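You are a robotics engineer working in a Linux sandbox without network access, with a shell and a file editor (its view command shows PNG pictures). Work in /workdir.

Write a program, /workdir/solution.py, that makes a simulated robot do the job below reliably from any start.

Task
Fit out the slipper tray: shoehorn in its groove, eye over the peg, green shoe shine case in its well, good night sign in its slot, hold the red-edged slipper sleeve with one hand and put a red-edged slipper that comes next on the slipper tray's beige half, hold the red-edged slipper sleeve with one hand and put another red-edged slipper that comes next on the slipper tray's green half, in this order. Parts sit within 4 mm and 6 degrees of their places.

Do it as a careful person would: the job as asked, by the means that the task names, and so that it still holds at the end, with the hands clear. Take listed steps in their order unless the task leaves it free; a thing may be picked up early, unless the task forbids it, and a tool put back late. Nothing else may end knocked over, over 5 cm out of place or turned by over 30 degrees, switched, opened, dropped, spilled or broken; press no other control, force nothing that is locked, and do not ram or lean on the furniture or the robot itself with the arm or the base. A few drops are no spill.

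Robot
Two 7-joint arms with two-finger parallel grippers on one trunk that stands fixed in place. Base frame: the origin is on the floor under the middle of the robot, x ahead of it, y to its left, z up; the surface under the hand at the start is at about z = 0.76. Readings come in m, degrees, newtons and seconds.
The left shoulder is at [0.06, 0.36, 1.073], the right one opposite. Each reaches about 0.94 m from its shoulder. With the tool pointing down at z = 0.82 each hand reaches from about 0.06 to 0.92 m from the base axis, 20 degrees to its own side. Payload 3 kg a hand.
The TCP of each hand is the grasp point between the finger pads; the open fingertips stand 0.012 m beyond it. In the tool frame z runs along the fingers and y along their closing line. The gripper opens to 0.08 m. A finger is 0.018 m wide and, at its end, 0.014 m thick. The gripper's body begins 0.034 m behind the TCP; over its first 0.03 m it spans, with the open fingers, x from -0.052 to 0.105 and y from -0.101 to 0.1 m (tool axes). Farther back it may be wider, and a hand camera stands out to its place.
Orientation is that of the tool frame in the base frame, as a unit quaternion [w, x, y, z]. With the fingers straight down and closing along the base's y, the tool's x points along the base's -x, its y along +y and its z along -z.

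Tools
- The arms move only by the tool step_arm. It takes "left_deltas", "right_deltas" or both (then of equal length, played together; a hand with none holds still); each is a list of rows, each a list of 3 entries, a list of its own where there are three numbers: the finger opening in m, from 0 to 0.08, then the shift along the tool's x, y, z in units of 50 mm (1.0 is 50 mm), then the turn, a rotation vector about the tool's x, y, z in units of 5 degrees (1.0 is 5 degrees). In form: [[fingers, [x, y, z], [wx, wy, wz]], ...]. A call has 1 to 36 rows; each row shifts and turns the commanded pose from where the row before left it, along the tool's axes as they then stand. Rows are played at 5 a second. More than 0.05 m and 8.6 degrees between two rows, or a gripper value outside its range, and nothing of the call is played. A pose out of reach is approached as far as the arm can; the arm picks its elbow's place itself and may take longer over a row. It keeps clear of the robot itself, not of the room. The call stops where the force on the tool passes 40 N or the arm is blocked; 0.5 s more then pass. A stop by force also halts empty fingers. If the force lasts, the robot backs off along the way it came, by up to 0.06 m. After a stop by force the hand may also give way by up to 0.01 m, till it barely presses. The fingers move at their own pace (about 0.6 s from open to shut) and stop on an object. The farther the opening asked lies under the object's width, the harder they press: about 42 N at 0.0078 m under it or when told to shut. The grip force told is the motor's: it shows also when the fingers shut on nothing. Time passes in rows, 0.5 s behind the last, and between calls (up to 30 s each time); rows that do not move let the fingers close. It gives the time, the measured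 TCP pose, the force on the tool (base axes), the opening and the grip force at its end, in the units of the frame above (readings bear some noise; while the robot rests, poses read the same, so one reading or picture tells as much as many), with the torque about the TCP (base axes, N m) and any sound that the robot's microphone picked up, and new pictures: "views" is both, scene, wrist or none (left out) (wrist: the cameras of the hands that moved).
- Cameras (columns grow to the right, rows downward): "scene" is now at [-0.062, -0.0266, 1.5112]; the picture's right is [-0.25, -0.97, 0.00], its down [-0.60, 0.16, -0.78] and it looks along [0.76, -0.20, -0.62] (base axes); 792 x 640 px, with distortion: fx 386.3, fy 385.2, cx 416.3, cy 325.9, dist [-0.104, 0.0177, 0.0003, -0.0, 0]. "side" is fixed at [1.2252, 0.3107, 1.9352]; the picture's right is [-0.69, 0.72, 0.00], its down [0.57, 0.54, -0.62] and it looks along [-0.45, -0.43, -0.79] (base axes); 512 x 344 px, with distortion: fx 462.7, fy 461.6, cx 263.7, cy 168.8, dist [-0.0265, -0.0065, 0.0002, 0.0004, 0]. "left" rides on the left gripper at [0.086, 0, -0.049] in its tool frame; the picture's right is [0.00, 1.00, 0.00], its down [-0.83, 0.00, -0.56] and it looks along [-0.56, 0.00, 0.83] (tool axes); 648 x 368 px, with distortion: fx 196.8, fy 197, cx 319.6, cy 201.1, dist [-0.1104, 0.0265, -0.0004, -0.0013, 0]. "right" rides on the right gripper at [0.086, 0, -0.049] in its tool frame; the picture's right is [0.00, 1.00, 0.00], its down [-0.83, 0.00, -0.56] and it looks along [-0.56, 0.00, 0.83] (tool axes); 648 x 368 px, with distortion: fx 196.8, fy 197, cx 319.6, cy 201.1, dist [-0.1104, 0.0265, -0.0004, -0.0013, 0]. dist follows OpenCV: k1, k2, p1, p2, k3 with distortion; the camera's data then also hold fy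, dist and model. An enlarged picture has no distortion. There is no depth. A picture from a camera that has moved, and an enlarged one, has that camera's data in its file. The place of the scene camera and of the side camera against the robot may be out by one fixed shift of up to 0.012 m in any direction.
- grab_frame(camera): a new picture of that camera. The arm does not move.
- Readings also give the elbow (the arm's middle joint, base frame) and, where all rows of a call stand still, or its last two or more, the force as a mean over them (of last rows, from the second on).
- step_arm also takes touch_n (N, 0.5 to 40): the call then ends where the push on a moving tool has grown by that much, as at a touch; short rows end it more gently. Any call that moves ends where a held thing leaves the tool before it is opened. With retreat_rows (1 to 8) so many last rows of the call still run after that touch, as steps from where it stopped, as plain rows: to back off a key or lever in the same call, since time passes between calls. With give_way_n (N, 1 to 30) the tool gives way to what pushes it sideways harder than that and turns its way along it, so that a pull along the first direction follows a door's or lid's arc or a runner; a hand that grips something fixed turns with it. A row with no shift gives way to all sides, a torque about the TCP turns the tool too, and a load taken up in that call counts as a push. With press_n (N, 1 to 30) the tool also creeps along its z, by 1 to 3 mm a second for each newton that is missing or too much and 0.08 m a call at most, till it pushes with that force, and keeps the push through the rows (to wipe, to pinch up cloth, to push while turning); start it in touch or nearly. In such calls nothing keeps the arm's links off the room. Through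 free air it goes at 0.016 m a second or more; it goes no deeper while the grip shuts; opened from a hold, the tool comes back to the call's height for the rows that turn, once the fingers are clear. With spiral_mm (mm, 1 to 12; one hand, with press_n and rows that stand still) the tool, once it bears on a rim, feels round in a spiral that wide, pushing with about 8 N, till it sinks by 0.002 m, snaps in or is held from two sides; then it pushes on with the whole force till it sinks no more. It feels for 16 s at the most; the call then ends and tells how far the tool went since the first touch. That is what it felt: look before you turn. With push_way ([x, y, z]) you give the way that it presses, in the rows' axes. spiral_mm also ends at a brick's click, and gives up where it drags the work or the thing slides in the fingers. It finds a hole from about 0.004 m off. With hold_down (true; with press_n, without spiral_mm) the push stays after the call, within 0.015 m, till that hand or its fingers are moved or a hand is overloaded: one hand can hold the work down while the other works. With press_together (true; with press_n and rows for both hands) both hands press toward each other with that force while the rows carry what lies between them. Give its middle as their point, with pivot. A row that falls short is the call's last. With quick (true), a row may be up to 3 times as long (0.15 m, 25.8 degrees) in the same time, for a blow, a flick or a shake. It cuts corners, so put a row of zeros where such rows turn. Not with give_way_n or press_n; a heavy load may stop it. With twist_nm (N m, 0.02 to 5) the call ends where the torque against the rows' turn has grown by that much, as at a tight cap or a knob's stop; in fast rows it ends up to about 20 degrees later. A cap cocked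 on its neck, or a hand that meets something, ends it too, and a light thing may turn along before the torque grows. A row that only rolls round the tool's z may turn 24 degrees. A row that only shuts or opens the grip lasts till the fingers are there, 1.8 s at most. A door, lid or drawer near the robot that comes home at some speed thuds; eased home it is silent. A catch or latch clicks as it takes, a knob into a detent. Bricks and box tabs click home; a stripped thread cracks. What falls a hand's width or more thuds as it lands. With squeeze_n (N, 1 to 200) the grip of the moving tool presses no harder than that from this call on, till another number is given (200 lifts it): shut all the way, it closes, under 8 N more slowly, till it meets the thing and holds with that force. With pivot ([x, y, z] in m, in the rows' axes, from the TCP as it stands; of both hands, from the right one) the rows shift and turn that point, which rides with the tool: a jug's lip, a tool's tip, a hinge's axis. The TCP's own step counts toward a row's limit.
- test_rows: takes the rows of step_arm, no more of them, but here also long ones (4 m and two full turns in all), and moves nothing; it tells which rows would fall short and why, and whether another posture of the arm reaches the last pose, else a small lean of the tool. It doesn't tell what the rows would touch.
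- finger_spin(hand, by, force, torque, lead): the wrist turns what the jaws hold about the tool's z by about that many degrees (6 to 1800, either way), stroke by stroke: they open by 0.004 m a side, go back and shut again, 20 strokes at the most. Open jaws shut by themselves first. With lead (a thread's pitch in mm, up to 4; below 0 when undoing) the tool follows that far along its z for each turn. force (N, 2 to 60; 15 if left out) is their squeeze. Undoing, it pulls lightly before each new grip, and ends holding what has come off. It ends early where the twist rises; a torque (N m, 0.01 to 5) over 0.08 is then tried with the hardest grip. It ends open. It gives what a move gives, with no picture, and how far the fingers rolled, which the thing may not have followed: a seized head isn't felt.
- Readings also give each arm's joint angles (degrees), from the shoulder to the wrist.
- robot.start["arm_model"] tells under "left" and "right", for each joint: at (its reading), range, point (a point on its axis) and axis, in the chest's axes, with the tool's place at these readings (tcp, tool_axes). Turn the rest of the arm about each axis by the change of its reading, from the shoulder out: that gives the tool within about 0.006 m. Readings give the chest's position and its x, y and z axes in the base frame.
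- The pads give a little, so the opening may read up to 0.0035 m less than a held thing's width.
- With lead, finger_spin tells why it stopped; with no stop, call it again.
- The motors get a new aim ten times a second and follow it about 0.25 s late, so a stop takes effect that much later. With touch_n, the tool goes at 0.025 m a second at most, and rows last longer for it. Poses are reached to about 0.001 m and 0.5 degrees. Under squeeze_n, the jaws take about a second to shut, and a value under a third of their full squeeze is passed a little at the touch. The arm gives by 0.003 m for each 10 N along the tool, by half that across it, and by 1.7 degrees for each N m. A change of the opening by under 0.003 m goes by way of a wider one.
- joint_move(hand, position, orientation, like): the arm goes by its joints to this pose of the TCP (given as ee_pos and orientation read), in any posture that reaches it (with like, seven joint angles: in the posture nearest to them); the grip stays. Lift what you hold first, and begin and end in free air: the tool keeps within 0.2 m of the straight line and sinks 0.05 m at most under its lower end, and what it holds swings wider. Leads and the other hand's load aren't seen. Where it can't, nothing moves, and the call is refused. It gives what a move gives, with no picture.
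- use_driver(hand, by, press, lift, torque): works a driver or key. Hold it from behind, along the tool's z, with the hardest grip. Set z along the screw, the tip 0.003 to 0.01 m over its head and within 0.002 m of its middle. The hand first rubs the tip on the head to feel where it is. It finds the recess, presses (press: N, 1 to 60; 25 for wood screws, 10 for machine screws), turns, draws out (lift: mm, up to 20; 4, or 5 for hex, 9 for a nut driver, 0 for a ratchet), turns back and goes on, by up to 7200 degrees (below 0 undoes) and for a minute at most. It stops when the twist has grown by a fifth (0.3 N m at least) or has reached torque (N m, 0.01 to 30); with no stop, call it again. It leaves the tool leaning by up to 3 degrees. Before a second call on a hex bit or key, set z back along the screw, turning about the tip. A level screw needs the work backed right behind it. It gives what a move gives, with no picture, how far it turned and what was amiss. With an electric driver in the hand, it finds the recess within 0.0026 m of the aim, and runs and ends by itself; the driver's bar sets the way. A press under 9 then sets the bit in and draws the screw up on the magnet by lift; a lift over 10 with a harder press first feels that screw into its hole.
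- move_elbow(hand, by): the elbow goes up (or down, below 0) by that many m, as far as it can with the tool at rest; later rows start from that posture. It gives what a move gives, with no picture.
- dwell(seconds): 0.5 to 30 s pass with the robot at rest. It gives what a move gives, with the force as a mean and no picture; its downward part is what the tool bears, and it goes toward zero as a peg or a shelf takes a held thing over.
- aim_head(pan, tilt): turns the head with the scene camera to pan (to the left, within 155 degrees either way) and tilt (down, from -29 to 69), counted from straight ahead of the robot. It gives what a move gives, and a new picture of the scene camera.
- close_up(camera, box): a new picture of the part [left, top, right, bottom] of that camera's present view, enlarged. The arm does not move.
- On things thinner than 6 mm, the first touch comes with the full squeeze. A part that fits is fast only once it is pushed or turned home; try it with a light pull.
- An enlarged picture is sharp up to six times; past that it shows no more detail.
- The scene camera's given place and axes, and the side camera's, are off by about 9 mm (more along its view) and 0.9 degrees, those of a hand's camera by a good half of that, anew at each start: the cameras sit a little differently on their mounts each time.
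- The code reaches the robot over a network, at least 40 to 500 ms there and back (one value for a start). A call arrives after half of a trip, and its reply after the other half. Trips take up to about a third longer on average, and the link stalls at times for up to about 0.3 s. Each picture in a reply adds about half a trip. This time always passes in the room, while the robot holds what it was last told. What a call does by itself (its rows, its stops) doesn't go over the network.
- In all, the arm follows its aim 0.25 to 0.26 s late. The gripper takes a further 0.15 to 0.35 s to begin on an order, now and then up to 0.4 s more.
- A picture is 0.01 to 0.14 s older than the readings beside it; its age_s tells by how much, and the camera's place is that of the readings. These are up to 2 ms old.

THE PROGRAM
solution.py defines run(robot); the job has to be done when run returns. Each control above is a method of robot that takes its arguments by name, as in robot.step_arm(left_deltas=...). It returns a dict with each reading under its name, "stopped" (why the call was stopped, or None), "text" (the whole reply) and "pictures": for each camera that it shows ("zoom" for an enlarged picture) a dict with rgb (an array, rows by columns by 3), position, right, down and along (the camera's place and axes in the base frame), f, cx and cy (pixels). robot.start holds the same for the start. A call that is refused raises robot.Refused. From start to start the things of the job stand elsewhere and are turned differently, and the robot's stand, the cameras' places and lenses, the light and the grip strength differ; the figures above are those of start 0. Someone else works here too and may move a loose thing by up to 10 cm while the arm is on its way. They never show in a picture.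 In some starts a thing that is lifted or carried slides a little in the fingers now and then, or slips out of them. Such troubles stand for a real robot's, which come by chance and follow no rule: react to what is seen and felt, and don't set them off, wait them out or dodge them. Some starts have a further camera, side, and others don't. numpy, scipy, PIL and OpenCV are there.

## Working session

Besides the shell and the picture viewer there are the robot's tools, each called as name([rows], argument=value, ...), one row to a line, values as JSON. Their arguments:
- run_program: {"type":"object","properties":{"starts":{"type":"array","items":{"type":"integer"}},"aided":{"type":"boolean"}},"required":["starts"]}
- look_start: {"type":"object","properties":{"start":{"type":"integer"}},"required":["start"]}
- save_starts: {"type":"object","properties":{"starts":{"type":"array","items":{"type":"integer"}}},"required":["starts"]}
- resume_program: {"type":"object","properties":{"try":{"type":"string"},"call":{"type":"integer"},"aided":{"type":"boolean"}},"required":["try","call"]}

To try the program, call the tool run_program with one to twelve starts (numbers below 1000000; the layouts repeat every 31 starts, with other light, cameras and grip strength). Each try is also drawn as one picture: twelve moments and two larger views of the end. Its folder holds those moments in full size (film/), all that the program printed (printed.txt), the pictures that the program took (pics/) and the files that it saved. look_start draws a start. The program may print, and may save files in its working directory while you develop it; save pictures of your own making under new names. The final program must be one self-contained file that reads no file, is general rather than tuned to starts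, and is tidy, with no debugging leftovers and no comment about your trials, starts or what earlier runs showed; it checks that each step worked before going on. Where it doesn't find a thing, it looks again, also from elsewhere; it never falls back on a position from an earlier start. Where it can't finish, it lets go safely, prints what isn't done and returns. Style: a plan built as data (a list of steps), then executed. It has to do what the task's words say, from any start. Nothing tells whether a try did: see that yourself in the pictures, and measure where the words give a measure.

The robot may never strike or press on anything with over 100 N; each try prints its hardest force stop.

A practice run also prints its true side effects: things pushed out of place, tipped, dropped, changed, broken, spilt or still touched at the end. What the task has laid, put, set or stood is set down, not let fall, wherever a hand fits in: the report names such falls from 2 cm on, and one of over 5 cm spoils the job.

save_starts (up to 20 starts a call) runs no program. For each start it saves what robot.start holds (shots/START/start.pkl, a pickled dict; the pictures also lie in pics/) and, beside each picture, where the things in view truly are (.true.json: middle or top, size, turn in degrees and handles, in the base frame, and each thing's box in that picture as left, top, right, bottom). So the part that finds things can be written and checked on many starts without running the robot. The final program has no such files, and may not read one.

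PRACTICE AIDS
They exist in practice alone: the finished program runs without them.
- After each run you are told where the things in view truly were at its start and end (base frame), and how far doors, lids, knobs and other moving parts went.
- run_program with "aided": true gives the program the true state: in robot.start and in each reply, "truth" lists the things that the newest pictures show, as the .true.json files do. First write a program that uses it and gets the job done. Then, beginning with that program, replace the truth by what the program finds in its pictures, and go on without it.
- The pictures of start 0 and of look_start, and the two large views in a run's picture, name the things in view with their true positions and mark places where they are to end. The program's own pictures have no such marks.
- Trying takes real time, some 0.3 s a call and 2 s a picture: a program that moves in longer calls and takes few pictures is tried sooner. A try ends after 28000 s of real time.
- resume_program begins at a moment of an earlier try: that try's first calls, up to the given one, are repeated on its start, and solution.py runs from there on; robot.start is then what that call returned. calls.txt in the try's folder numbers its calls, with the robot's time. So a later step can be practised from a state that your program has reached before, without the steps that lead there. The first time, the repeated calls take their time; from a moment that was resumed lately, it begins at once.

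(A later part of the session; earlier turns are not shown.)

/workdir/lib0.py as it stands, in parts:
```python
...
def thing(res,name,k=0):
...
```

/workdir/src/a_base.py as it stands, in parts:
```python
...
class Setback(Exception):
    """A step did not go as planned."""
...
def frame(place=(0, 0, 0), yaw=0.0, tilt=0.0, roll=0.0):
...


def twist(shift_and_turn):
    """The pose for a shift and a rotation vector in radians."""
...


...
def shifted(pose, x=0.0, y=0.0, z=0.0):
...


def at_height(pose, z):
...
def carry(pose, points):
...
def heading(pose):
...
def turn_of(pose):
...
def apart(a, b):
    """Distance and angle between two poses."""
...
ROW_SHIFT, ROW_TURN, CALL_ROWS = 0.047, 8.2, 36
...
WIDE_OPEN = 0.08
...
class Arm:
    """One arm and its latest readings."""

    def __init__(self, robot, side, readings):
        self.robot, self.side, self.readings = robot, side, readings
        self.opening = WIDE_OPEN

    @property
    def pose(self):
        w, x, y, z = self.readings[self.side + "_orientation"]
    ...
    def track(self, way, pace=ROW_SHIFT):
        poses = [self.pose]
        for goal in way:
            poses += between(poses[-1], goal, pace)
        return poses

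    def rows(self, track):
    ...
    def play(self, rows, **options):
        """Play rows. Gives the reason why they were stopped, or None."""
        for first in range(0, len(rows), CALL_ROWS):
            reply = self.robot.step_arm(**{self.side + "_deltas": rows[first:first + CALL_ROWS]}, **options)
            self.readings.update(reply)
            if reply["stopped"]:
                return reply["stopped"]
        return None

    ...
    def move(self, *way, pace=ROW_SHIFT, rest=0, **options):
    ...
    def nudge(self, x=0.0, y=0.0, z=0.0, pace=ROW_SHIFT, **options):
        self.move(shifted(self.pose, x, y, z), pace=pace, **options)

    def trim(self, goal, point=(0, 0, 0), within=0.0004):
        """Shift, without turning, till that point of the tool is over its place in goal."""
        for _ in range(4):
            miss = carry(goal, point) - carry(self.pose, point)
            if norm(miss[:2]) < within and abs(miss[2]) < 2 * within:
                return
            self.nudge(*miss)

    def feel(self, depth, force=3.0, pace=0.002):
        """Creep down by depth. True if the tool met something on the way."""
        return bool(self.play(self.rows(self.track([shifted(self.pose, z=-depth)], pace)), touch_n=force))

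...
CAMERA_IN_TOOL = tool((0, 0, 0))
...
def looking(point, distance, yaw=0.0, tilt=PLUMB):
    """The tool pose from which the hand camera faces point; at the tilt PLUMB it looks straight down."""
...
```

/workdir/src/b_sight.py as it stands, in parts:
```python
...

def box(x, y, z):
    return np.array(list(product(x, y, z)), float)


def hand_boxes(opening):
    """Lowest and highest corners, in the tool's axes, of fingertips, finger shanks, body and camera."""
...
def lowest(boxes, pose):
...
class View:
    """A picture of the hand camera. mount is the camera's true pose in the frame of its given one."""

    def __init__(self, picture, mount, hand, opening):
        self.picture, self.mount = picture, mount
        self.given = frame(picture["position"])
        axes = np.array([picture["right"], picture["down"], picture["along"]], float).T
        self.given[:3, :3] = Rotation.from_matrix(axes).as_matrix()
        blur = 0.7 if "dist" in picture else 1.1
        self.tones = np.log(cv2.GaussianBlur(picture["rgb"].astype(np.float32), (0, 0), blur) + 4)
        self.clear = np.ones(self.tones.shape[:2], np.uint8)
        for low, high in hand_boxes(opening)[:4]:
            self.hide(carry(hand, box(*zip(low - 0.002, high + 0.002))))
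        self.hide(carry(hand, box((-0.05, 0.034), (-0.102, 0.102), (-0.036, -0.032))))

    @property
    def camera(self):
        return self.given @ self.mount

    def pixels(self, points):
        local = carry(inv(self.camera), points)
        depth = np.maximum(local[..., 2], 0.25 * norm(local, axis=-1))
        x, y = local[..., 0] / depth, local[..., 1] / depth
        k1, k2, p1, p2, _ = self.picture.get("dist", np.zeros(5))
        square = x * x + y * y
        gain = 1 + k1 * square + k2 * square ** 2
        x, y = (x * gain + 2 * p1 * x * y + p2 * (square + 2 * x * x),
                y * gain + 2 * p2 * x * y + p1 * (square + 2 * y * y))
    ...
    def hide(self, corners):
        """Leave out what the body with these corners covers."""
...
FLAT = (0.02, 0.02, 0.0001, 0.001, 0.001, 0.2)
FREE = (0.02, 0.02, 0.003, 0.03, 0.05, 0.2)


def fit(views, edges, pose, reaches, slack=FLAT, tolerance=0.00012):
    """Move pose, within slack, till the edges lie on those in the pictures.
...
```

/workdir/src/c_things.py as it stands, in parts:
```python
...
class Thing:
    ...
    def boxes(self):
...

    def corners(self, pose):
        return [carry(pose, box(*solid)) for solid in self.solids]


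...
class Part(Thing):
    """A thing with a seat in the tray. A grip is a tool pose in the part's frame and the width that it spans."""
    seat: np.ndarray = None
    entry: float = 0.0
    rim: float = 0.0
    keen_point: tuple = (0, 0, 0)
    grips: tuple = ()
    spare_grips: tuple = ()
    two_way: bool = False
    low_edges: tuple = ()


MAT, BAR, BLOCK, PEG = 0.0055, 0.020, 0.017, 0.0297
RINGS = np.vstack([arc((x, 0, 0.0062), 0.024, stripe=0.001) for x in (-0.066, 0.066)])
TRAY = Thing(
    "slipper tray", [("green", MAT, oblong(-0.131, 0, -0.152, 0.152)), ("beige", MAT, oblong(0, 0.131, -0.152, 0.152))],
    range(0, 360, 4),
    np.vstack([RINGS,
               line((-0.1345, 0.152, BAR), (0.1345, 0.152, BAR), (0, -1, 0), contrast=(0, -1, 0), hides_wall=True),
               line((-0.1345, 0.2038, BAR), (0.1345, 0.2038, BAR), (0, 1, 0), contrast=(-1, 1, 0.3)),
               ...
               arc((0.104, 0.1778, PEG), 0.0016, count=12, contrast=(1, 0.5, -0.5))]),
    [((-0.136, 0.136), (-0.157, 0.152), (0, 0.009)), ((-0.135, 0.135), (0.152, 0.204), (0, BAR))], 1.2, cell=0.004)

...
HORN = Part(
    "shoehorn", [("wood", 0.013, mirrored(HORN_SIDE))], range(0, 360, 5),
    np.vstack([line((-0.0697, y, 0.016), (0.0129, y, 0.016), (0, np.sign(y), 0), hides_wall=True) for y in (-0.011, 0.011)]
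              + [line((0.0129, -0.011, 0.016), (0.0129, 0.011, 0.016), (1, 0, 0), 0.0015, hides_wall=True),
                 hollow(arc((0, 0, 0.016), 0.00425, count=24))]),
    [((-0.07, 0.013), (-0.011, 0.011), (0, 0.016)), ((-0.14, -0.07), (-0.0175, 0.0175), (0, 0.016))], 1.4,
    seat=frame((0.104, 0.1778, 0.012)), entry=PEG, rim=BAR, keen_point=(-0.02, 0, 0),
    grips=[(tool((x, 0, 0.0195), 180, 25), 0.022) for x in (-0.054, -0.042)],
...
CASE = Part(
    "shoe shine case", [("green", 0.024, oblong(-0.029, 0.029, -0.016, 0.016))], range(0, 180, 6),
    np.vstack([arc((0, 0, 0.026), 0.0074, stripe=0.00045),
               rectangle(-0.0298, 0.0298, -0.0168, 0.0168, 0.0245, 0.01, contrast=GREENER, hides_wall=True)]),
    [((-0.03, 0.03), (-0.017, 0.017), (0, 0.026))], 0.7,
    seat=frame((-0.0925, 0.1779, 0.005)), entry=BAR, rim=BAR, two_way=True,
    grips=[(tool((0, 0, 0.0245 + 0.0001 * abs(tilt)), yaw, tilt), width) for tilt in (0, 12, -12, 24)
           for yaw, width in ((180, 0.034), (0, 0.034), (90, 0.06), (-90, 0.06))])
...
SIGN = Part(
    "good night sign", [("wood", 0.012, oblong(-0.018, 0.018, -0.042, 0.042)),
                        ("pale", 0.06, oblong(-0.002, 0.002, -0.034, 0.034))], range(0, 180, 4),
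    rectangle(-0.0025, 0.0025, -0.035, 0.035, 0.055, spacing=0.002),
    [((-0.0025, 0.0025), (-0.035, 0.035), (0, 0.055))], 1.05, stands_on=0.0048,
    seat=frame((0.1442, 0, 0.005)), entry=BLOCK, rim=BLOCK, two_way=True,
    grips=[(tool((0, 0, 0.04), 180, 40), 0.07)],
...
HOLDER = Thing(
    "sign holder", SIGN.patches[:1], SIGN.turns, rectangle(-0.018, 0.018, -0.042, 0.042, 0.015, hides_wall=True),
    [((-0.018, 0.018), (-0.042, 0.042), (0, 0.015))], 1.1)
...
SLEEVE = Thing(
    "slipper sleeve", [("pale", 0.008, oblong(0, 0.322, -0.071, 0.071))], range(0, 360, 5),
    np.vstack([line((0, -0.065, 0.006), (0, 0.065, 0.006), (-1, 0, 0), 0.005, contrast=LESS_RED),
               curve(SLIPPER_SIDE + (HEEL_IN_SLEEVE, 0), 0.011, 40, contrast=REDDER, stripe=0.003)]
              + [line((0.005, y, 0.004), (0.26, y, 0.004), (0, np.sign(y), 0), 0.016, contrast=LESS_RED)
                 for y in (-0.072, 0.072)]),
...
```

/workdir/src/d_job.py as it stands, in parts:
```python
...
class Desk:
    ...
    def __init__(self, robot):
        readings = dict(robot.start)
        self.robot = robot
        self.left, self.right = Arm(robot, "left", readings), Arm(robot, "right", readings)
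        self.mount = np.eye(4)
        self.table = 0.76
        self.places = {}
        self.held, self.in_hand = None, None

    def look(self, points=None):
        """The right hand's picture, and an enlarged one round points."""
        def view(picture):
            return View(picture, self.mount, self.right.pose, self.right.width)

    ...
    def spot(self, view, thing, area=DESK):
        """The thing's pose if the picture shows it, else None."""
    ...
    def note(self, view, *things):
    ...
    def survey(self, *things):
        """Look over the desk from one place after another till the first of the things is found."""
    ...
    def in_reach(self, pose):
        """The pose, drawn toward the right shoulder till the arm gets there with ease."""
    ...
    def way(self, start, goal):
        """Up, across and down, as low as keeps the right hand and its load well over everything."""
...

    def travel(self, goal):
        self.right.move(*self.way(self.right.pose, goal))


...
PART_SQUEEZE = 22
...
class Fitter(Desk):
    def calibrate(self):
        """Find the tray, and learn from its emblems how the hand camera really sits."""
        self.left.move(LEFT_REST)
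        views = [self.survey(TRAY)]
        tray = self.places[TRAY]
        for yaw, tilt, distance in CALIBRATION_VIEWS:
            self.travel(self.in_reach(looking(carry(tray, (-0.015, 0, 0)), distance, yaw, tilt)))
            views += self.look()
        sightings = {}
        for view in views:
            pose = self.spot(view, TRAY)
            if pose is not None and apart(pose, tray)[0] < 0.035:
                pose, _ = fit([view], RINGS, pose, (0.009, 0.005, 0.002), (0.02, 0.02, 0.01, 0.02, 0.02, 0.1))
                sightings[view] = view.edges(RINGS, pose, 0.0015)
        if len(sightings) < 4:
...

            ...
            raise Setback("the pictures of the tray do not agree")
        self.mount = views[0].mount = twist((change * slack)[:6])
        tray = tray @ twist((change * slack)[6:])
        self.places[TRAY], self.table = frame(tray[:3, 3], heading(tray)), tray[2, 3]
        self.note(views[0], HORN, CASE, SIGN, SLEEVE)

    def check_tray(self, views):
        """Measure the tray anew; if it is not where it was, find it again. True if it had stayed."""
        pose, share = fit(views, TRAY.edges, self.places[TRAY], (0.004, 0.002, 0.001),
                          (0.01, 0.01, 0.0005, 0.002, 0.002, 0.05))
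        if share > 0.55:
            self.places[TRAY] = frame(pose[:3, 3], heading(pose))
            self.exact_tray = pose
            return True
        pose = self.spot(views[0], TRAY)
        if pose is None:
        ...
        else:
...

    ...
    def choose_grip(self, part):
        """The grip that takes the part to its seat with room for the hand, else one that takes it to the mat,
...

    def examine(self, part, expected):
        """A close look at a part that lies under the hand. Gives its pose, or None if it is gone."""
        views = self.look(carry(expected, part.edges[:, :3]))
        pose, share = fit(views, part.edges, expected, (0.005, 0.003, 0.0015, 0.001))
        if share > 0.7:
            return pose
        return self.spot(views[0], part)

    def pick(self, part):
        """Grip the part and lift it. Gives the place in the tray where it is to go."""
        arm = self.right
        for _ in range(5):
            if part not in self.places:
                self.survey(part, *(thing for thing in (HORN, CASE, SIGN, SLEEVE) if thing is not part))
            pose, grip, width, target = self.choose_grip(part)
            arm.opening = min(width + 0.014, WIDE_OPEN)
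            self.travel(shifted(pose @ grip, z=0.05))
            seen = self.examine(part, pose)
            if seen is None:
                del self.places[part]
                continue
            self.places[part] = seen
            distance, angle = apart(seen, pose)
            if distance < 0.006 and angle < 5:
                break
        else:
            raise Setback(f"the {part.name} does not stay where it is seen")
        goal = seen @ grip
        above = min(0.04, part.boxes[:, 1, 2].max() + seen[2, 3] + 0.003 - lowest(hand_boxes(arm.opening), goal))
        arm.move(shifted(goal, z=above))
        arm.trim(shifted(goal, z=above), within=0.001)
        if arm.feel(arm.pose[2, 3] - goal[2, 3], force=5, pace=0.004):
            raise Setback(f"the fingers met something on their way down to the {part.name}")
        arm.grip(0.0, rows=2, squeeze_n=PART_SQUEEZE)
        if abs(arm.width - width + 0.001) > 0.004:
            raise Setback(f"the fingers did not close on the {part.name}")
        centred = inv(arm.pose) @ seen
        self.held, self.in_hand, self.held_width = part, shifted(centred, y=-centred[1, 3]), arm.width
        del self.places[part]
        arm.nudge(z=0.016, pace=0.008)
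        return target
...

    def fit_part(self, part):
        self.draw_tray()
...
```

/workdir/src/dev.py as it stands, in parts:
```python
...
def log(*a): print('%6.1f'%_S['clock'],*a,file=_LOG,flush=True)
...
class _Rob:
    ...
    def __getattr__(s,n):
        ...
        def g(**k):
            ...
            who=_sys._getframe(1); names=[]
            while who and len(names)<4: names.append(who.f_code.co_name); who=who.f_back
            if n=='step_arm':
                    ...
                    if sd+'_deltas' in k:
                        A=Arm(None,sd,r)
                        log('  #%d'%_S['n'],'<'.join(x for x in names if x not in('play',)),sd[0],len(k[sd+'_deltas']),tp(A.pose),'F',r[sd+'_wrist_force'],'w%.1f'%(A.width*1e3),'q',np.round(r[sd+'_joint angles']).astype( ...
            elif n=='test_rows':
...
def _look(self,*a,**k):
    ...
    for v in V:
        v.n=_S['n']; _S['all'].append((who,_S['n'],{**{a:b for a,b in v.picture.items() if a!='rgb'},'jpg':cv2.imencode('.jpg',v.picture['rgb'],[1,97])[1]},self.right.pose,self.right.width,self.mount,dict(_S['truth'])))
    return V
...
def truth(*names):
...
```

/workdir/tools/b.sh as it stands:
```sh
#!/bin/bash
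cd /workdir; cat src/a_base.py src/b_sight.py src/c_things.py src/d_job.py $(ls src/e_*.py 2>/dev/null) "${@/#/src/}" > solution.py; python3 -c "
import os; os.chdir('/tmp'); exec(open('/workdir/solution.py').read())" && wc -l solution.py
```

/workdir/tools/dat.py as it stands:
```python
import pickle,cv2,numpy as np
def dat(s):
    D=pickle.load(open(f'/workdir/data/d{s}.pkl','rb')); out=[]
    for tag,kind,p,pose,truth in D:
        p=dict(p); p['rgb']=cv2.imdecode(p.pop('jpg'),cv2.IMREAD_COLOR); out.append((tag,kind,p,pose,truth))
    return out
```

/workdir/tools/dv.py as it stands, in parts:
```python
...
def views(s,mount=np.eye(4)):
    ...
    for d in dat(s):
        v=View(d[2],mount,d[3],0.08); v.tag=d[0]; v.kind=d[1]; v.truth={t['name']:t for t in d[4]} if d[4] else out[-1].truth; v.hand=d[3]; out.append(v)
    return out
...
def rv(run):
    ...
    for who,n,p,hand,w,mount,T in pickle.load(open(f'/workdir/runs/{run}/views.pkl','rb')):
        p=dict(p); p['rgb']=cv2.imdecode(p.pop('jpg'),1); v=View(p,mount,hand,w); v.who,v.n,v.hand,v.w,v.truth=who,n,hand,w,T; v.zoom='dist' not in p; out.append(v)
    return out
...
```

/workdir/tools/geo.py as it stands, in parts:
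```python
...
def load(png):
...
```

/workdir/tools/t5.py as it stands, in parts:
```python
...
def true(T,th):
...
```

```bash
cd /workdir; cat > /tmp/a3.py <<'E'
exec(open('/workdir/tools/dv.py').read())
V=rv('020_start6')
ims=[]
for v in V:
    if v.n in (105,109,119) or v.n in(110,120):
        ims.append(np.clip(v.picture['rgb'][...,::-1]*1.4,0,255).astype(np.uint8)); print(v.who,v.n,v.zoom,v.truth.get('good night sign'))
for i,im in enumerate(ims): cv2.imwrite(f'/tmp/s{i}.png',im)
E
python3 /tmp/a3.py; python3 tools/mont.py view/m.png 2 1 /tmp/s[2-5].png; cat tools/mont.py
```

```text
examine 105 False {'name': 'good night sign', 'centre': [0.635, -0.008, 0.792], 'size': [0.07, 0.005, 0.055], 'yaw': -93.0, 'tilt': 11, 'foot_top_z': [0.765, 0.82]}
examine 105 True {'name': 'good night sign', 'centre': [0.635, -0.008, 0.792], 'size': [0.07, 0.005, 0.055], 'yaw': -93.0, 'tilt': 11, 'foot_top_z': [0.765, 0.82]}
examine 109 False {'name': 'good night sign', 'centre': [0.635, -0.008, 0.792], 'size': [0.07, 0.005, 0.055], 'yaw': -93.0, 'tilt': 11, 'foot_top_z': [0.765, 0.82]}
examine 109 True {'name': 'good night sign', 'centre': [0.635, -0.008, 0.792], 'size': [0.07, 0.005, 0.055], 'yaw': -93.0, 'tilt': 11, 'foot_top_z': [0.765, 0.82]}
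gauge 119 False {'name': 'good night sign', 'centre': [0.933, -0.183, 0.812], 'size': [0.07, 0.005, 0.055], 'yaw': -92.0, 'tilt': 11, 'foot_top_z': [0.784, 0.839]}
gauge 119 True {'name': 'good night sign', 'centre': [0.933, -0.183, 0.812], 'size': [0.07, 0.005, 0.055], 'yaw': -92.0, 'tilt': 11, 'foot_top_z': [0.784, 0.839]}
import sys,cv2,numpy as np
def mont(files,out,cols,scale=1.0,crop=None):
    ims=[]
    for f in files:
        im=cv2.imread(f) if isinstance(f,str) else f
        if crop: im=im[crop[1]:crop[3],crop[0]:crop[2]]
        im=cv2.resize(im,None,fx=scale,fy=scale,interpolation=cv2.INTER_CUBIC if scale>1 else cv2.INTER_AREA)
        if isinstance(f,str): cv2.putText(im,f[-32:],(3,12),0,0.4,(0,255,255),1)
        ims.append(im)
    h=max(i.shape[0] for i in ims);w=max(i.shape[1] for i in ims)
    rows=(len(ims)+cols-1)//cols
    M=np.zeros((rows*h,cols*w,3),np.uint8)
    for k,i in enumerate(ims): M[k//cols*h:k//cols*h+i.shape[0],k%cols*w:k%cols*w+i.shape[1]]=i
    cv2.imwrite(out,M)
if __name__=='__main__':
    mont(sys.argv[4:],sys.argv[1],int(sys.argv[2]),float(sys.argv[3]))
```

View /workdir/view/m.png

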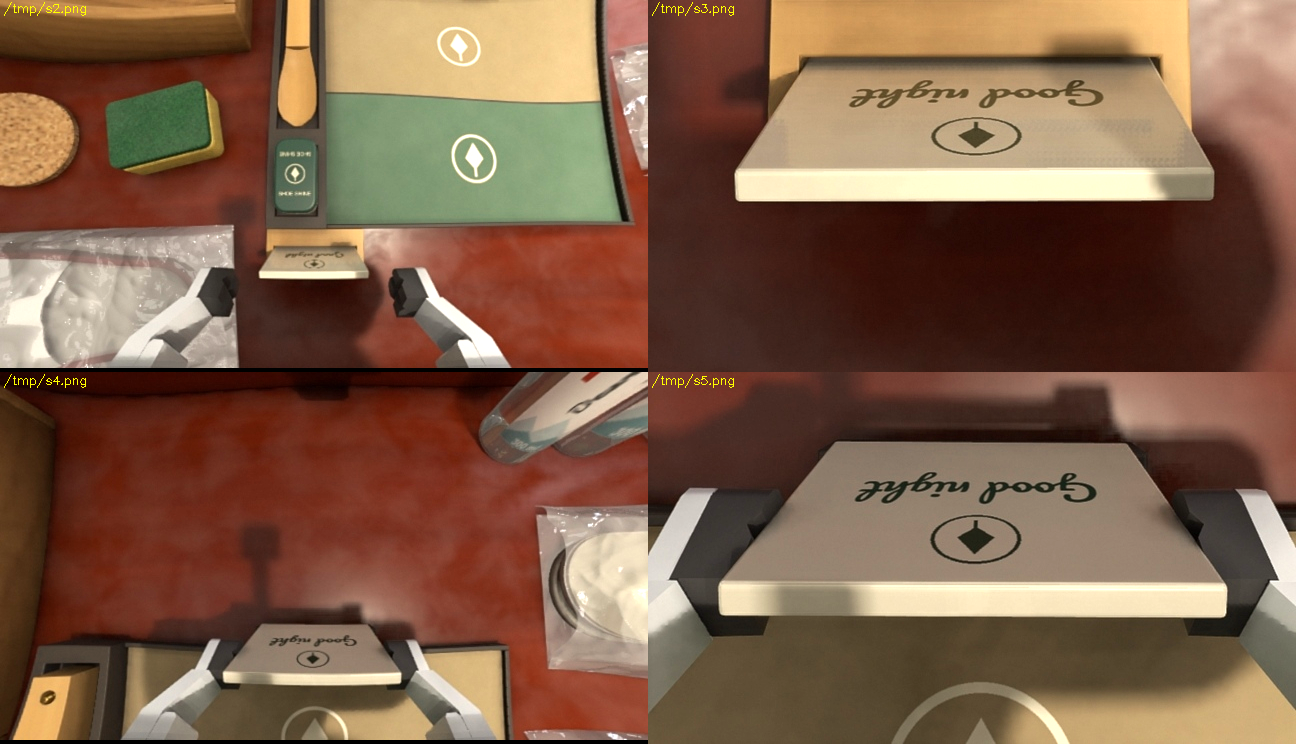

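```bash
cd /workdir; cat > /tmp/a4.py <<'E'
exec(open('/workdir/tools/dv.py').read())
import json
for run in ('020_start6','020_start21','020_start11'):
    last=None
    for v in rv(run):
        t=v.truth.get('good night sign'); h=v.truth.get('sign holder')
        if t and (t,h)!=last: print(run,v.who,v.n,{k:t[k] for k in t if k not in('name','size')},h and {k:h[k] for k in h if k not in('name','size')}); last=(t,h)
for f in sorted(glob.glob('shots/*/pics/*scene.true.json'))[:31]:
    T=json.load(open(f)); T=T if isinstance(T,list) else T.get('things',T)
    for t in T:
        if t['name']=='good night sign': print(f.split('/')[1],t.get('tilt'),t['yaw'],end=' | ')
E
python3 /tmp/a4.py; ls shots/0 shots/0/pics 2>/dev/null | head; grep -n "examine\|pick\|gauge" runs/020_start6/log.txt | sed -n 20,60p | cut -c1-220
```

```text
020_start6 survey 3 {'centre': [0.655, -0.009, 0.792], 'yaw': -90.0, 'tilt': 0, 'foot_top_z': [0.765, 0.82]} {'centre': [0.655, -0.009, 0.767], 'yaw': -90.0, 'tilt': 0, 'foot_top_z': [0.76, 0.775]}
020_start6 draw_tray 19 {'centre': [0.635, -0.008, 0.792], 'yaw': -93.0, 'tilt': 11, 'foot_top_z': [0.765, 0.82]} {'centre': [0.639, -0.008, 0.767], 'yaw': -93.0, 'tilt': 0, 'foot_top_z': [0.76, 0.775]}
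020_start6 gauge 119 {'centre': [0.933, -0.183, 0.812], 'yaw': -92.0, 'tilt': 11, 'foot_top_z': [0.784, 0.839]} {'centre': [0.639, -0.006, 0.767], 'yaw': -92.0, 'tilt': 0, 'foot_top_z': [0.76, 0.775]}
020_start6 survey 121 {'centre': [0.657, -0.197, 1.04], 'yaw': 90.0, 'tilt': 7, 'foot_top_z': [1.013, 1.068]} {'centre': [0.639, -0.006, 0.767], 'yaw': -92.0, 'tilt': 0, 'foot_top_z': [0.76, 0.775]}
020_start6 survey 123 {'centre': [0.614, -0.42, 1.043], 'yaw': 90.0, 'tilt': 4, 'foot_top_z': [1.015, 1.071]} {'centre': [0.639, -0.006, 0.767], 'yaw': -92.0, 'tilt': 0, 'foot_top_z': [0.76, 0.775]}
020_start6 survey 125 {'centre': [0.568, 0.026, 1.037], 'yaw': 115.0, 'tilt': 14, 'foot_top_z': [1.009, 1.064]} {'centre': [0.639, -0.006, 0.767], 'yaw': -92.0, 'tilt': 0, 'foot_top_z': [0.76, 0.775]}
020_start6 gauge 128 {'centre': [0.939, -0.184, 0.822], 'yaw': -92.0, 'tilt': 11, 'foot_top_z': [0.794, 0.849]} {'centre': [0.639, -0.006, 0.767], 'yaw': -92.0, 'tilt': 0, 'foot_top_z': [0.76, 0.775]}
020_start6 is_seated 135 {'centre': [0.937, -0.172, 0.779], 'yaw': -90.0, 'tilt': 90, 'foot_top_z': [0.777, 0.782]} {'centre': [0.639, -0.006, 0.767], 'yaw': -92.0, 'tilt': 0, 'foot_top_z': [0.76, 0.775]}
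020_start21 survey 3 {'centre': [0.628, -0.13, 0.792], 'yaw': -75.0, 'tilt': 0, 'foot_top_z': [0.765, 0.82]} {'centre': [0.628, -0.13, 0.767], 'yaw': -75.0, 'tilt': 0, 'foot_top_z': [0.76, 0.775]}
020_start11 survey 3 {'centre': [0.617, -0.168, 0.792], 'yaw': -62.0, 'tilt': 0, 'foot_top_z': [0.765, 0.82]} {'centre': [0.617, -0.168, 0.767], 'yaw': -62.0, 'tilt': 0, 'foot_top_z': [0.76, 0.775]}
0 0 -112.0 | 1 0 -109.0 | 10 0 -66.0 | 11 0 -62.0 | 12 0 -94.0 | 13 0 -97.0 | 14 0 -103.0 | 15 0 -70.0 | 16 0 -103.0 | 17 0 -100.0 | 18 0 -106.0 | 19 0 -99.0 | 2 0 -75.0 | 20 0 -92.0 | 21 0 -75.0 | 22 0 -68.0 | 23 0 -96.0 | 24 0 -68.0 | 25 0 -93.0 | 26 0 -85.0 | 27 0 -70.0 | 28 0 -92.0 | 29 0 -82.0 | 3 0 -78.0 | 30 0 -91.0 | 4 0 -80.0 | 5 0 -88.0 | 6 0 -90.0 | 7 0 -87.0 | 8 0 -100.0 | 9 0 -64.0 | shots/0:
pics
start.pkl

shots/0/pics:
000_left.json
000_left.png
000_left.true.json
000_right.json
000_right.png
67:  90.8     fit gauge #63 share 0.91 change [-1.5  1.3 -0.2  0.2 -0.1  0.2] at [699.9   6.5 786.8   0.2  -0.1  -2.6]
76:  99.2     fit gauge #72 share 0.93 change [ 0.2 -0.  -0.1 -0.2 -0.1  0.2] at [698.2   6.3 789.8  -0.5   0.   -2.4]
84: 106.7     fit gauge #80 share 0.83 change [-0.1  0.2  0.   0.1  0.   0. ] at [698.    7.  790.4   0.1   0.   -2.4]
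93: 115.0     fit gauge #89 share 0.91 change [ 0.3 -0.4 -0.1 -0.1 -0.1 -0.5] at [699.1   6.1 790.7  -0.3   0.2  -2.9]
111: 132.6   #103 move<travel<pick r 13 [654.   -8.9 855.  180.1  40.4   0.1] F [0.4, -0.3, -0.1] w78.6 q [22, 36, 9, 107, -90, 22, -71]  
112: 132.6     fit examine #105 share 0.56 change [-4.2 -3.6  0.   0.   0.  -1.9] at [649.3 -12.7 765.    0.    0.   -2.2]
114: 135.6   #107 move<travel<pick r 1 [629.4  -8.2 854.8 177.4  39.9   0.1] F [-0.4, -0.7, 0.5] w78.6 q [23, 33, 9, 111, -89, 25, -67]  
115: 135.6     fit examine #109 share 0.91 change [-0.4  0.3 -0.  -0.  -0.   0. ] at [628.   -7.  765.   -0.   -0.   -2.3]
116: 137.2   #110 move<pick<fit_part r 1 [627.1  -5.4 839.6 177.9  40.    0.2] F [0.4, 0.4, 0.3] w78.6 q [24, 35, 9, 110, -92, 25, -65]  
120: 142.4   #114 feel<pick<fit_part r 9 [627.   -6.2 804.5 177.9  39.9   0.2] F [0.2, 0.5, 0.2] w78.6 q [24, 39, 8, 108, -96, 24, -60]  
121: 144.0   #115 grip<pick<fit_part r 2 [627.2  -6.2 804.8 177.9  39.9   0.2] F [0.2, -0.4, 0.0] w69.7 q [24, 39, 8, 108, -96, 24, -60]  
122: 145.3   #116 move<nudge<pick r 3 [627.4  -6.  820.6 177.8  39.9   0.1] F [0.3, 0.1, 0.0] w69.7 q [24, 37, 8, 109, -94, 24, -62]  
124: 148.0     fit gauge #119 share 0.65 change [-3.4  2.4 -9.4  0.3  0.  -0.3] at [ 923.7 -179.8  776.6    0.5    0.    -2.5]
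134: 169.3     fit gauge #128 share 0.73 change [ -0.6 -10.    0.1  -0.8   0.1   0.5] at [ 928.6 -191.5  785.4   -0.8   -0.2   -2. ]
```

```bash
cd /workdir; cat > /tmp/a5.py <<'E'
import json,glob,numpy as np
for s in range(31):
    D={}
    for f in glob.glob(f'shots/{s}/pics/*.true.json'):
        T=json.load(open(f)); T=T if isinstance(T,list) else T.get('things',T)
        for t in T: D[t['name']]=t
    def g(n):
        t=D.get(n); 
        return '%4d %4d %4d'%(*(np.array(t.get('centre',t.get('top')))[:2]*1e3),t.get('yaw',0)) if t else ' '*14
    print('%2d'%s,'tray',g("slipper tray's green half"),'| horn',g('shoehorn'),'| case',g('shoe shine case'),'| hold',g('sign holder'),'| slv',g('red-edged slipper sleeve'),'| spg',g('sponge'))
print(D.keys())
E
python3 /tmp/a5.py
```

```text
 0 tray  759 -324  -90 | horn  480 -258   -5 | case  607 -334  150 | hold  598 -147 -112 | slv  590   74    0 | spg  755  -20    0
 1 tray  759 -224  -90 | horn  496  -80  -20 | case  633 -253   14 | hold  594  -62 -109 | slv  590  174    0 | spg  755   80    0
 2 tray  759 -274  -90 | horn  519 -161 -175 | case  628 -274 -114 | hold  625  -91  -75 | slv  590  124    0 | spg  755   30    0
 3 tray  759 -174  -90 | horn  506 -134  156 | case  489   -5   44 | hold  625   14  -78 | slv  590  224    0 | spg  755  130    0
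 4 tray  759 -174  -90 | horn  496  -15  158 | case  639 -148   13 | hold  591    3  -80 | slv  590  224    0 | spg  755  130    0
 5 tray  759 -174  -90 | horn  469   39    1 | case  536   24    4 | hold  648    0  -88 | slv  590  224    0 | spg  755  130    0
 6 tray  759 -174  -90 | horn  528  -52  -12 | case  626 -118 -101 | hold  655   -9  -90 | slv  590  224    0 | spg  755  130    0
 7 tray  759 -174  -90 | horn  522  -74   -7 | case  625  -93  157 | hold  635   21  -87 | slv  590  224    0 | spg  755  130    0
 8 tray  759 -274  -90 | horn  526 -123 -179 | case  615 -268 -137 | hold  618 -133 -100 | slv  590  124    0 | spg  755   30    0
 9 tray  759 -324  -90 | horn  510 -294   33 | case  618 -265   64 | hold  617 -157  -64 | slv  590   74    0 | spg  755  -20    0
10 tray  759 -274  -90 | horn  479 -107    0 | case  568 -212  145 | hold  595 -111  -66 | slv  590  124    0 | spg  755   30    0
11 tray  759 -324  -90 | horn  580 -350  -81 | case  515 -257   81 | hold  617 -168  -62 | slv  590   74    0 | spg  755  -20    0
12 tray  759 -324  -90 | horn  517 -141   75 | case  541 -265  130 | hold  643 -226  -94 | slv  590   74    0 | spg  755  -20    0
13 tray  759 -324  -90 | horn  538 -203 -165 | case  630 -301  -82 | hold  632 -166  -97 | slv  590   74    0 | spg               
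14 tray  759 -174  -90 | horn  488  -75    0 | case  546  -14    5 | hold  614  -85 -103 | slv  590  224    0 | spg  755  130    0
15 tray  759 -174  -90 | horn  516  -56    3 | case  629 -224   -7 | hold  619  -33  -70 | slv  590  224    0 | spg  755  130    0
16 tray  759 -174  -90 | horn  525 -149  -58 | case  640 -145   -4 | hold  647    9 -103 | slv  590  224    0 | spg  755  130    0
17 tray  759 -224  -90 | horn  520  -58  -62 | case  609 -176   45 | hold  639  -78 -100 | slv  590  174    0 | spg  755   80    0
18 tray  759 -274  -90 | horn  556 -119 -171 | case  601 -330   72 | hold  638 -186 -106 | slv  590  124    0 | spg  755   30    0
19 tray  759 -174  -90 | horn  472  -92    4 | case  621 -246   51 | hold  596  -52  -99 | slv  590  224    0 | spg  755  130    0
20 tray  759 -174  -90 | horn  504  -28   14 | case  618 -120  103 | hold  611   11  -92 | slv  590  224    0 | spg  755  130    0
21 tray  759 -274  -90 | horn  501 -110  145 | case  634 -230  163 | hold  628 -130  -75 | slv  590  124    0 | spg  755   30    0
22 tray  759 -174  -90 | horn  483  -50   -9 | case  589 -156   58 | hold  623  -10  -68 | slv  590  224    0 | spg  755  130    0
23 tray  759 -324  -90 | horn  516 -181  -79 | case  605 -266   46 | hold  650 -171  -96 | slv  590   74    0 | spg  755  -20    0
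24 tray  759 -274  -90 | horn  504 -121   21 | case  540 -329  -57 | hold  611  -98  -68 | slv  590  124    0 | spg  755   30    0
25 tray  759 -324  -90 | horn  526 -197 -106 | case  604 -296 -156 | hold  651 -169  -93 | slv  590   74    0 | spg  755  -20    0
26 tray  759 -224  -90 | horn  491  -76  -16 | case  610 -191 -141 | hold  633  -54  -85 | slv  590  174    0 | spg  755   80    0
27 tray  759 -224  -90 | horn  520 -138   14 | case  632 -227  -83 | hold  634  -82  -70 | slv  590  174    0 | spg  755   80    0
28 tray  759 -174  -90 | horn  522  -13 -167 | case  615 -215  138 | hold  650   -8  -92 | slv  590  224    0 | spg  755  130    0
29 tray  759 -174  -90 | horn  511 -148   -8 | case  607 -174  -29 | hold  598  -30  -82 | slv  590  224    0 | spg  755  130    0
30 tray  759 -224  -90 | horn  520  -52  132 | case  563 -216  -17 | hold  636  -86  -91 | slv  590  174    0 | spg  755   80    0
dict_keys(['shoehorn', 'shoe shine case', 'good night sign', 'red-edged slipper', 'red-edged slipper sleeve', "slipper tray's beige half", "slipper tray's green half", 'sponge', 'coaster', 'slipper sleeve', 'sign holder', 'grey-edged slipper', 'slipper tray'])
```

```bash
cd /workdir; python3 - <<'E'
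import re
def sub(f,a,b,cnt=1):
    s=open(f).read(); assert a in s,(f,a); open(f,'w').write(s.replace(a,b,cnt))
A='src/a_base.py'
sub(A,'''        self.opening = WIDE_OPEN

''','''        self.opening = WIDE_OPEN
        self.aim = self.pose

''')
sub(A,'''    """One arm and its latest readings."""''','''    """One arm and its latest readings. Rows count from its aim, which the tool follows within a millimetre."""''')
sub(A,'''        poses = [self.pose]
''','''        poses = [self.aim]
''')
sub(A,'''            reply = self.robot.step_arm(**{self.side + "_deltas": rows[first:first + CALL_ROWS]}, **options)
            self.readings.update(reply)
            if reply["stopped"]:
''','''            piece = rows[first:first + CALL_ROWS]
            reply = self.robot.step_arm(**{self.side + "_deltas": piece}, **options)
            self.readings.update(reply)
            for _, shift, turn in piece:
                self.aim = self.aim @ twist(np.r_[np.multiply(shift, 0.05), np.radians(turn) * 5])
            lag = inv(self.aim) @ self.pose
            lost = reply["stopped"] or "press_n" in options or norm(lag[:3, 3]) > 0.004
            self.aim = self.pose if lost else self.aim @ twist(0.3 * np.r_[lag[:3, 3], np.radians(turn_of(lag))])
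            if reply["stopped"]:
''')
s=open(A).read()
s=s[:s.index('    def trim(')]+s[s.index('    def feel('):]
s=s.replace('self.move(shifted(self.pose, x, y, z)','self.move(shifted(self.aim, x, y, z)').replace('self.track([shifted(self.pose, z=-depth)]','self.track([shifted(self.aim, z=-depth)]')
open(A,'w').write(s)

B='src/b_sight.py'
sub(B,'''    """A picture of the hand camera. mount is the camera's true pose in the frame of its given one."""

    def __init__(self, picture, mount, hand, opening):
        self.picture, self.mount = picture, mount
        self.given = frame(picture["position"])
''','''    """A picture of the hand camera. mount is the camera's true pose in the frame of its given one,
    and offset the fixed shift of its given places against the readings of the hand."""

    def __init__(self, picture, hand, opening, mount, offset):
        self.picture, self.hand, self.mount = picture, hand, mount
        self.given = frame(picture["position"] - offset)
''')
sub(B,'''def box(x, y, z):''','''def moved(edges, pose):
    return np.c_[carry(pose, edges[:, :3]), edges[:, 3:6] @ pose[:3, :3].T, edges[:, 6:9] @ pose[:3, :3].T, edges[:, 9:]]


def box(x, y, z):''')
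sub(B,'''FREE = (0.02, 0.02, 0.003, 0.03, 0.05, 0.2)
''','''FREE = (0.02, 0.02, 0.003, 0.03, 0.05, 0.2)
BETWEEN_PADS = (0.003, 0.0001, 0.003, 0.003, 0.05, 0.003)
''')
C='src/c_things.py'
sub(C,'(x, 0, 0.0062)','(x, 0, 0.0058)')
sub(C,'(0, BAR))], 1.2, cell=0.004)','(0, BAR))], 0.9, cell=0.004)')
sub(C,'''    keen_point: tuple = (0, 0, 0)
''','''    aside: float = 0.0
''')
sub(C,''', keen_point=(-0.02, 0, 0),''',''',''')
sub(C,'''seat=frame((-0.0925, 0.1779, 0.005)), entry=BAR, rim=BAR, two_way=True,''','''seat=frame((-0.0925, 0.1779, 0.012)), entry=BAR, rim=BAR, aside=0.04, two_way=True,''')
sub(C,'0.0245 + 0.0001 * abs(tilt)','0.0228 + 0.00012 * abs(tilt)')
sub(C,'''entry=BLOCK, rim=BLOCK, two_way=True,''','''entry=BLOCK, rim=BLOCK, aside=0.012, two_way=True,''')
sub(C,'''    """A thing with a seat in the tray. A grip is a tool pose in the part's frame and the width that it spans."""''',
'''    """A thing with a seat in the tray. A grip is a tool pose in the part's frame and the width that it spans.
    The part first meets the tray at the height entry, and leaves its seat in view when held that far aside."""''')
sub(C,'''    def corners(self, pose):''','''    @property
    def height(self):
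        return self.boxes[:, 1, 2].max()

    def corners(self, pose):''')

D='src/d_job.py'
sub(D,'''        self.mount = np.eye(4)
''','''        self.mount, self.offset = np.eye(4), np.zeros(3)
''')
sub(D,'''            return View(picture, self.mount, self.right.pose, self.right.width)''','''            return View(picture, self.right.pose, self.right.width + 0.012 * bool(self.held), self.mount, self.offset)''')
sub(D,'''        self.mount = views[0].mount = twist((change * slack)[:6])
        tray = tray @ twist((change * slack)[6:])
        self.places[TRAY], self.table = frame(tray[:3, 3], heading(tray)), tray[2, 3]
        self.note(views[0], HORN, CASE, SIGN, SLEEVE)
''','''        offset = np.median([(view.given - view.hand @ CAMERA_IN_TOOL)[:3, 3] for view in views], axis=0)
        self.mount, self.offset = twist((change * slack)[:6]), self.offset + offset
        tray = shifted(tray @ twist((change * slack)[6:]), *-offset)
        self.places[TRAY], self.table = frame(tray[:3, 3], heading(tray)), tray[2, 3]
        self.note(View(views[0].picture, views[0].hand, WIDE_OPEN, self.mount, self.offset), HORN, CASE, SIGN, SLEEVE)
''')
sub(D,'''            self.travel(self.in_reach(looking(carry(tray, (-0.015, 0, 0)), distance, yaw, tilt)))''','''            self.travel(self.in_reach(looking(carry(tray, (-0.015, 0, 0)), distance, yaw, tilt)), rest=1)''')
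sub(D,'''    def travel(self, goal):
        self.right.move(*self.way(self.right.pose, goal))''','''    def travel(self, goal, **options):
        self.right.move(*self.way(self.right.aim, goal), **options)''')
sub(D,'''        pose, share = fit(views, TRAY.edges, self.places[TRAY], (0.004, 0.002, 0.001),
                          (0.01, 0.01, 0.0005, 0.002, 0.002, 0.05))
        if share > 0.55:
            self.places[TRAY] = frame(pose[:3, 3], heading(pose))
            self.exact_tray = pose
            return True
''','''        for view, (thing, pose) in product(views, self.places.items()):
            for corners in thing.corners(pose) if thing is not TRAY else ():
                view.hide(corners)
        pose, share = fit(views, TRAY.edges, self.places[TRAY], (0.004, 0.002, 0.001),
                          (0.01, 0.01, 0.0002, 0.0005, 0.0005, 0.05))
        if share > 0.5:
            self.places[TRAY] = frame((*pose[:2, 3], self.table), heading(pose))
            return True
''')
s=open(D).read()
s=s[:s.index('    def examine(')]+'''    def examine(self, part, expected):
        """A close look at a part that lies under the hand. Gives its pose, or None if it is gone."""
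        views = self.look(carry(expected, part.edges[:, :3]))
        pose, share = fit(views, part.edges, expected, (0.005, 0.003, 0.0015, 0.001))
        if share < 0.7:
            return self.spot(views[0], part)
        return self.with_lean(views, pose) if part is SIGN else pose

    def with_lean(self, views, sign):
        """The sign's pose with the lean that it has in its slot, told by how far its top is off that."""
        top = carry(sign, (0, 0, SIGN.height))
        level = frame(top, heading(sign))
        slot = self.places[TRAY] @ SIGN.seat
        if norm((top - slot[:3, 3])[:2]) > 0.02:
            trials = [at_height(level @ frame((x, 0, 0)), self.table) for x in (0, -0.01, 0.01)]
            slot, _ = max((fit(views[:1], HOLDER.edges, trial, (0.004, 0.002), tolerance=0.0003) for trial in trials),
                          key=lambda result: result[1])
            self.places[HOLDER] = slot
        lean = np.degrees(np.arcsin(np.clip(-(inv(level) @ slot)[0, 3] / 0.05, -0.2, 0.2)))
        return level @ frame(tilt=lean * (abs(lean) > 5)) @ frame((0, 0, -SIGN.height))

    def pick(self, part):
        """Grip the part and lift it. Gives the place in the tray where it is to go."""
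        arm = self.right
        for _ in range(5):
            if part not in self.places:
                self.survey(part, *(thing for thing in (HORN, CASE, SIGN, SLEEVE) if thing is not part))
            pose, grip, width, target = self.choose_grip(part)
            arm.opening = min(width + 0.014, WIDE_OPEN)
            self.travel(shifted(pose @ grip, z=0.05))
            seen = self.examine(part, pose)
            if seen is None:
                del self.places[part]
                continue
            self.places[part] = seen
            distance, angle = apart(seen, pose)
            if distance < 0.006 and angle < 5:
                break
        else:
            raise Setback(f"the {part.name} does not stay where it is seen")
        goal = seen @ grip
        above = min(0.04, seen[2, 3] + part.height + 0.003 - lowest(hand_boxes(arm.opening), goal))
        arm.move(shifted(goal, z=above))
        if arm.feel(above, force=5, pace=0.004):
            raise Setback(f"the fingers met something on their way down to the {part.name}")
        arm.grip(0.0, rows=2, squeeze_n=PART_SQUEEZE)
        if abs(arm.width - width + 0.001) > 0.004:
            raise Setback(f"the fingers did not close on the {part.name}")
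        loose = inv(arm.pose) @ seen
        self.held, self.in_hand, self.held_width = part, shifted(loose, y=-loose[1, 3]), arm.width
        del self.places[part]
        arm.nudge(z=0.016, pace=0.008)
        return target

    def gauge(self):
        """Measure how the held part sits in the fingers, and where the tray is. True if the tray had stayed."""
        arm, part = self.right, self.held
        if arm.width < self.held_width - 0.004:
            raise Setback(f"the {part.name} slipped out of the fingers")
        edges = moved(np.vstack([part.edges, *part.low_edges]), self.in_hand)
        opening = self.places[TRAY] @ at_height(part.seat, part.rim) @ frame((0, 0, -part.height))
        views = self.look(np.vstack([carry(arm.pose, edges[:, :3]), carry(opening, part.edges[:, :3])]))
        pose, share = fit(views, edges, arm.pose, (0.005, 0.003, 0.0015, 0.001), BETWEEN_PADS)
        if share < 0.5:
            raise Setback(f"the {part.name} cannot be made out in the fingers")
        self.in_hand = inv(arm.pose) @ pose @ self.in_hand
        for view, corners in product(views, part.corners(arm.pose @ self.in_hand)):
            view.hide(corners)
        return self.check_tray(views)

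    def over_seat(self, height, aside=0.0):
        """The tool pose that has the held part over its seat, its underside at that height in the tray,
        or that far aside from there, away from the camera."""
        pose = self.places[TRAY] @ at_height(self.held.seat, height) @ inv(self.in_hand)
        return shifted(pose, *(-aside * pose[:2, 0] / norm(pose[:2, 0])))

    def let_go(self):
        arm, part = self.right, self.held
        self.places[part] = arm.pose @ self.in_hand
        arm.grip(min(arm.width + 0.009, WIDE_OPEN), rows=2)
        self.held = None
        arm.nudge(z=0.04, pace=0.015)

    def insert(self):
        """Bring the held part to its seat, line it up by sight and lower it in by touch."""
        arm, part = self.right, self.held
        clear = PEG + 0.009 if part is not SIGN else BLOCK + 0.009
        for _ in range(6):
            hover = self.over_seat(clear, part.aside)
            if apart(arm.pose, hover)[0] > 0.06:
                self.travel(hover, rest=1)
            else:
                arm.move(at_height(arm.aim, hover[2, 3]), hover, pace=0.012, rest=1)
            if not self.gauge():
                continue
            goal = self.over_seat(part.entry + 0.002)
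            arm.move(at_height(goal, arm.aim[2, 3]), goal, pace=0.01)
            fingers_low = goal[2, 3] - lowest(hand_boxes(arm.width), goal) + self.table + part.rim + 0.0005
            home = max(self.over_seat(part.seat[2, 3] - 0.001)[2, 3], fingers_low)
            arm.feel(goal[2, 3] - home, pace=0.0015)
            if arm.pose[2, 3] < home + 0.0035:
                return self.let_go()
        raise Setback(f"the {part.name} does not go into its seat")

    def lay_down(self, target):
        arm = self.right
        self.travel(shifted(self.places[TRAY] @ target @ inv(self.in_hand), z=0.006))
        arm.feel(0.007)
        self.let_go()

    def is_seated(self, part):
        """Look from where the hand is whether the part lies in its seat."""
        seat = self.places[TRAY] @ part.seat
        views = self.look(carry(seat, part.edges[:, :3]))
        self.places[part], share = fit(views, part.edges, seat, (0.005, 0.003, 0.0015, 0.001), FREE)
        self.check_tray(views)
        top = frame((0, 0, part.height))
        distance, angle = apart(self.places[TRAY] @ part.seat @ top, self.places[part] @ top)
        return share > 0.5 and distance < 0.0035 and angle < 5

'''+s[s.index('    def fit_part('):]
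open(D,'w').write(s)

V='src/dev.py'
sub(V,"self.right.pose,self.right.width,self.mount,dict(_S['truth'])))","self.right.pose,self.right.width+0.012*bool(self.held),(self.mount,self.offset),dict(_S['truth'])))")
sub(V,"A=Arm(None,sd,r)\n","A=Arm(None,sd,r)\n")
open(V,'a').write('''_play0=Arm.play
def _play(self,rows,**k):
    aim=self.aim
    for _,s,t in rows: aim=aim@twist(np.r_[np.multiply(s,0.05),np.radians(t)*5])
    r=_play0(self,rows,**k)
    if _S.get('lag',1): log('        lag',(self.pose-aim)[:3,3]*1e3,turn_of(self.pose@inv(aim)))
    return r
Arm.play=_play
''')
sub(V,"for x in names if x not in('play',))","for x in names if x not in('play','_play'))")
sub(V,"len(names)<4","len(names)<5")
T='tools/dv.py'
sub(T,"v=View(d[2],mount,d[3],0.08)","v=View(d[2],d[3],0.08,mount,np.zeros(3))")
sub(T,"v=View(p,mount,hand,w);","v=View(p,hand,w,*(mount if isinstance(mount,tuple) else (mount,np.zeros(3))));")
E
tools/b.sh dev.py t_rigid.py
```

```text
981 solution.py
```

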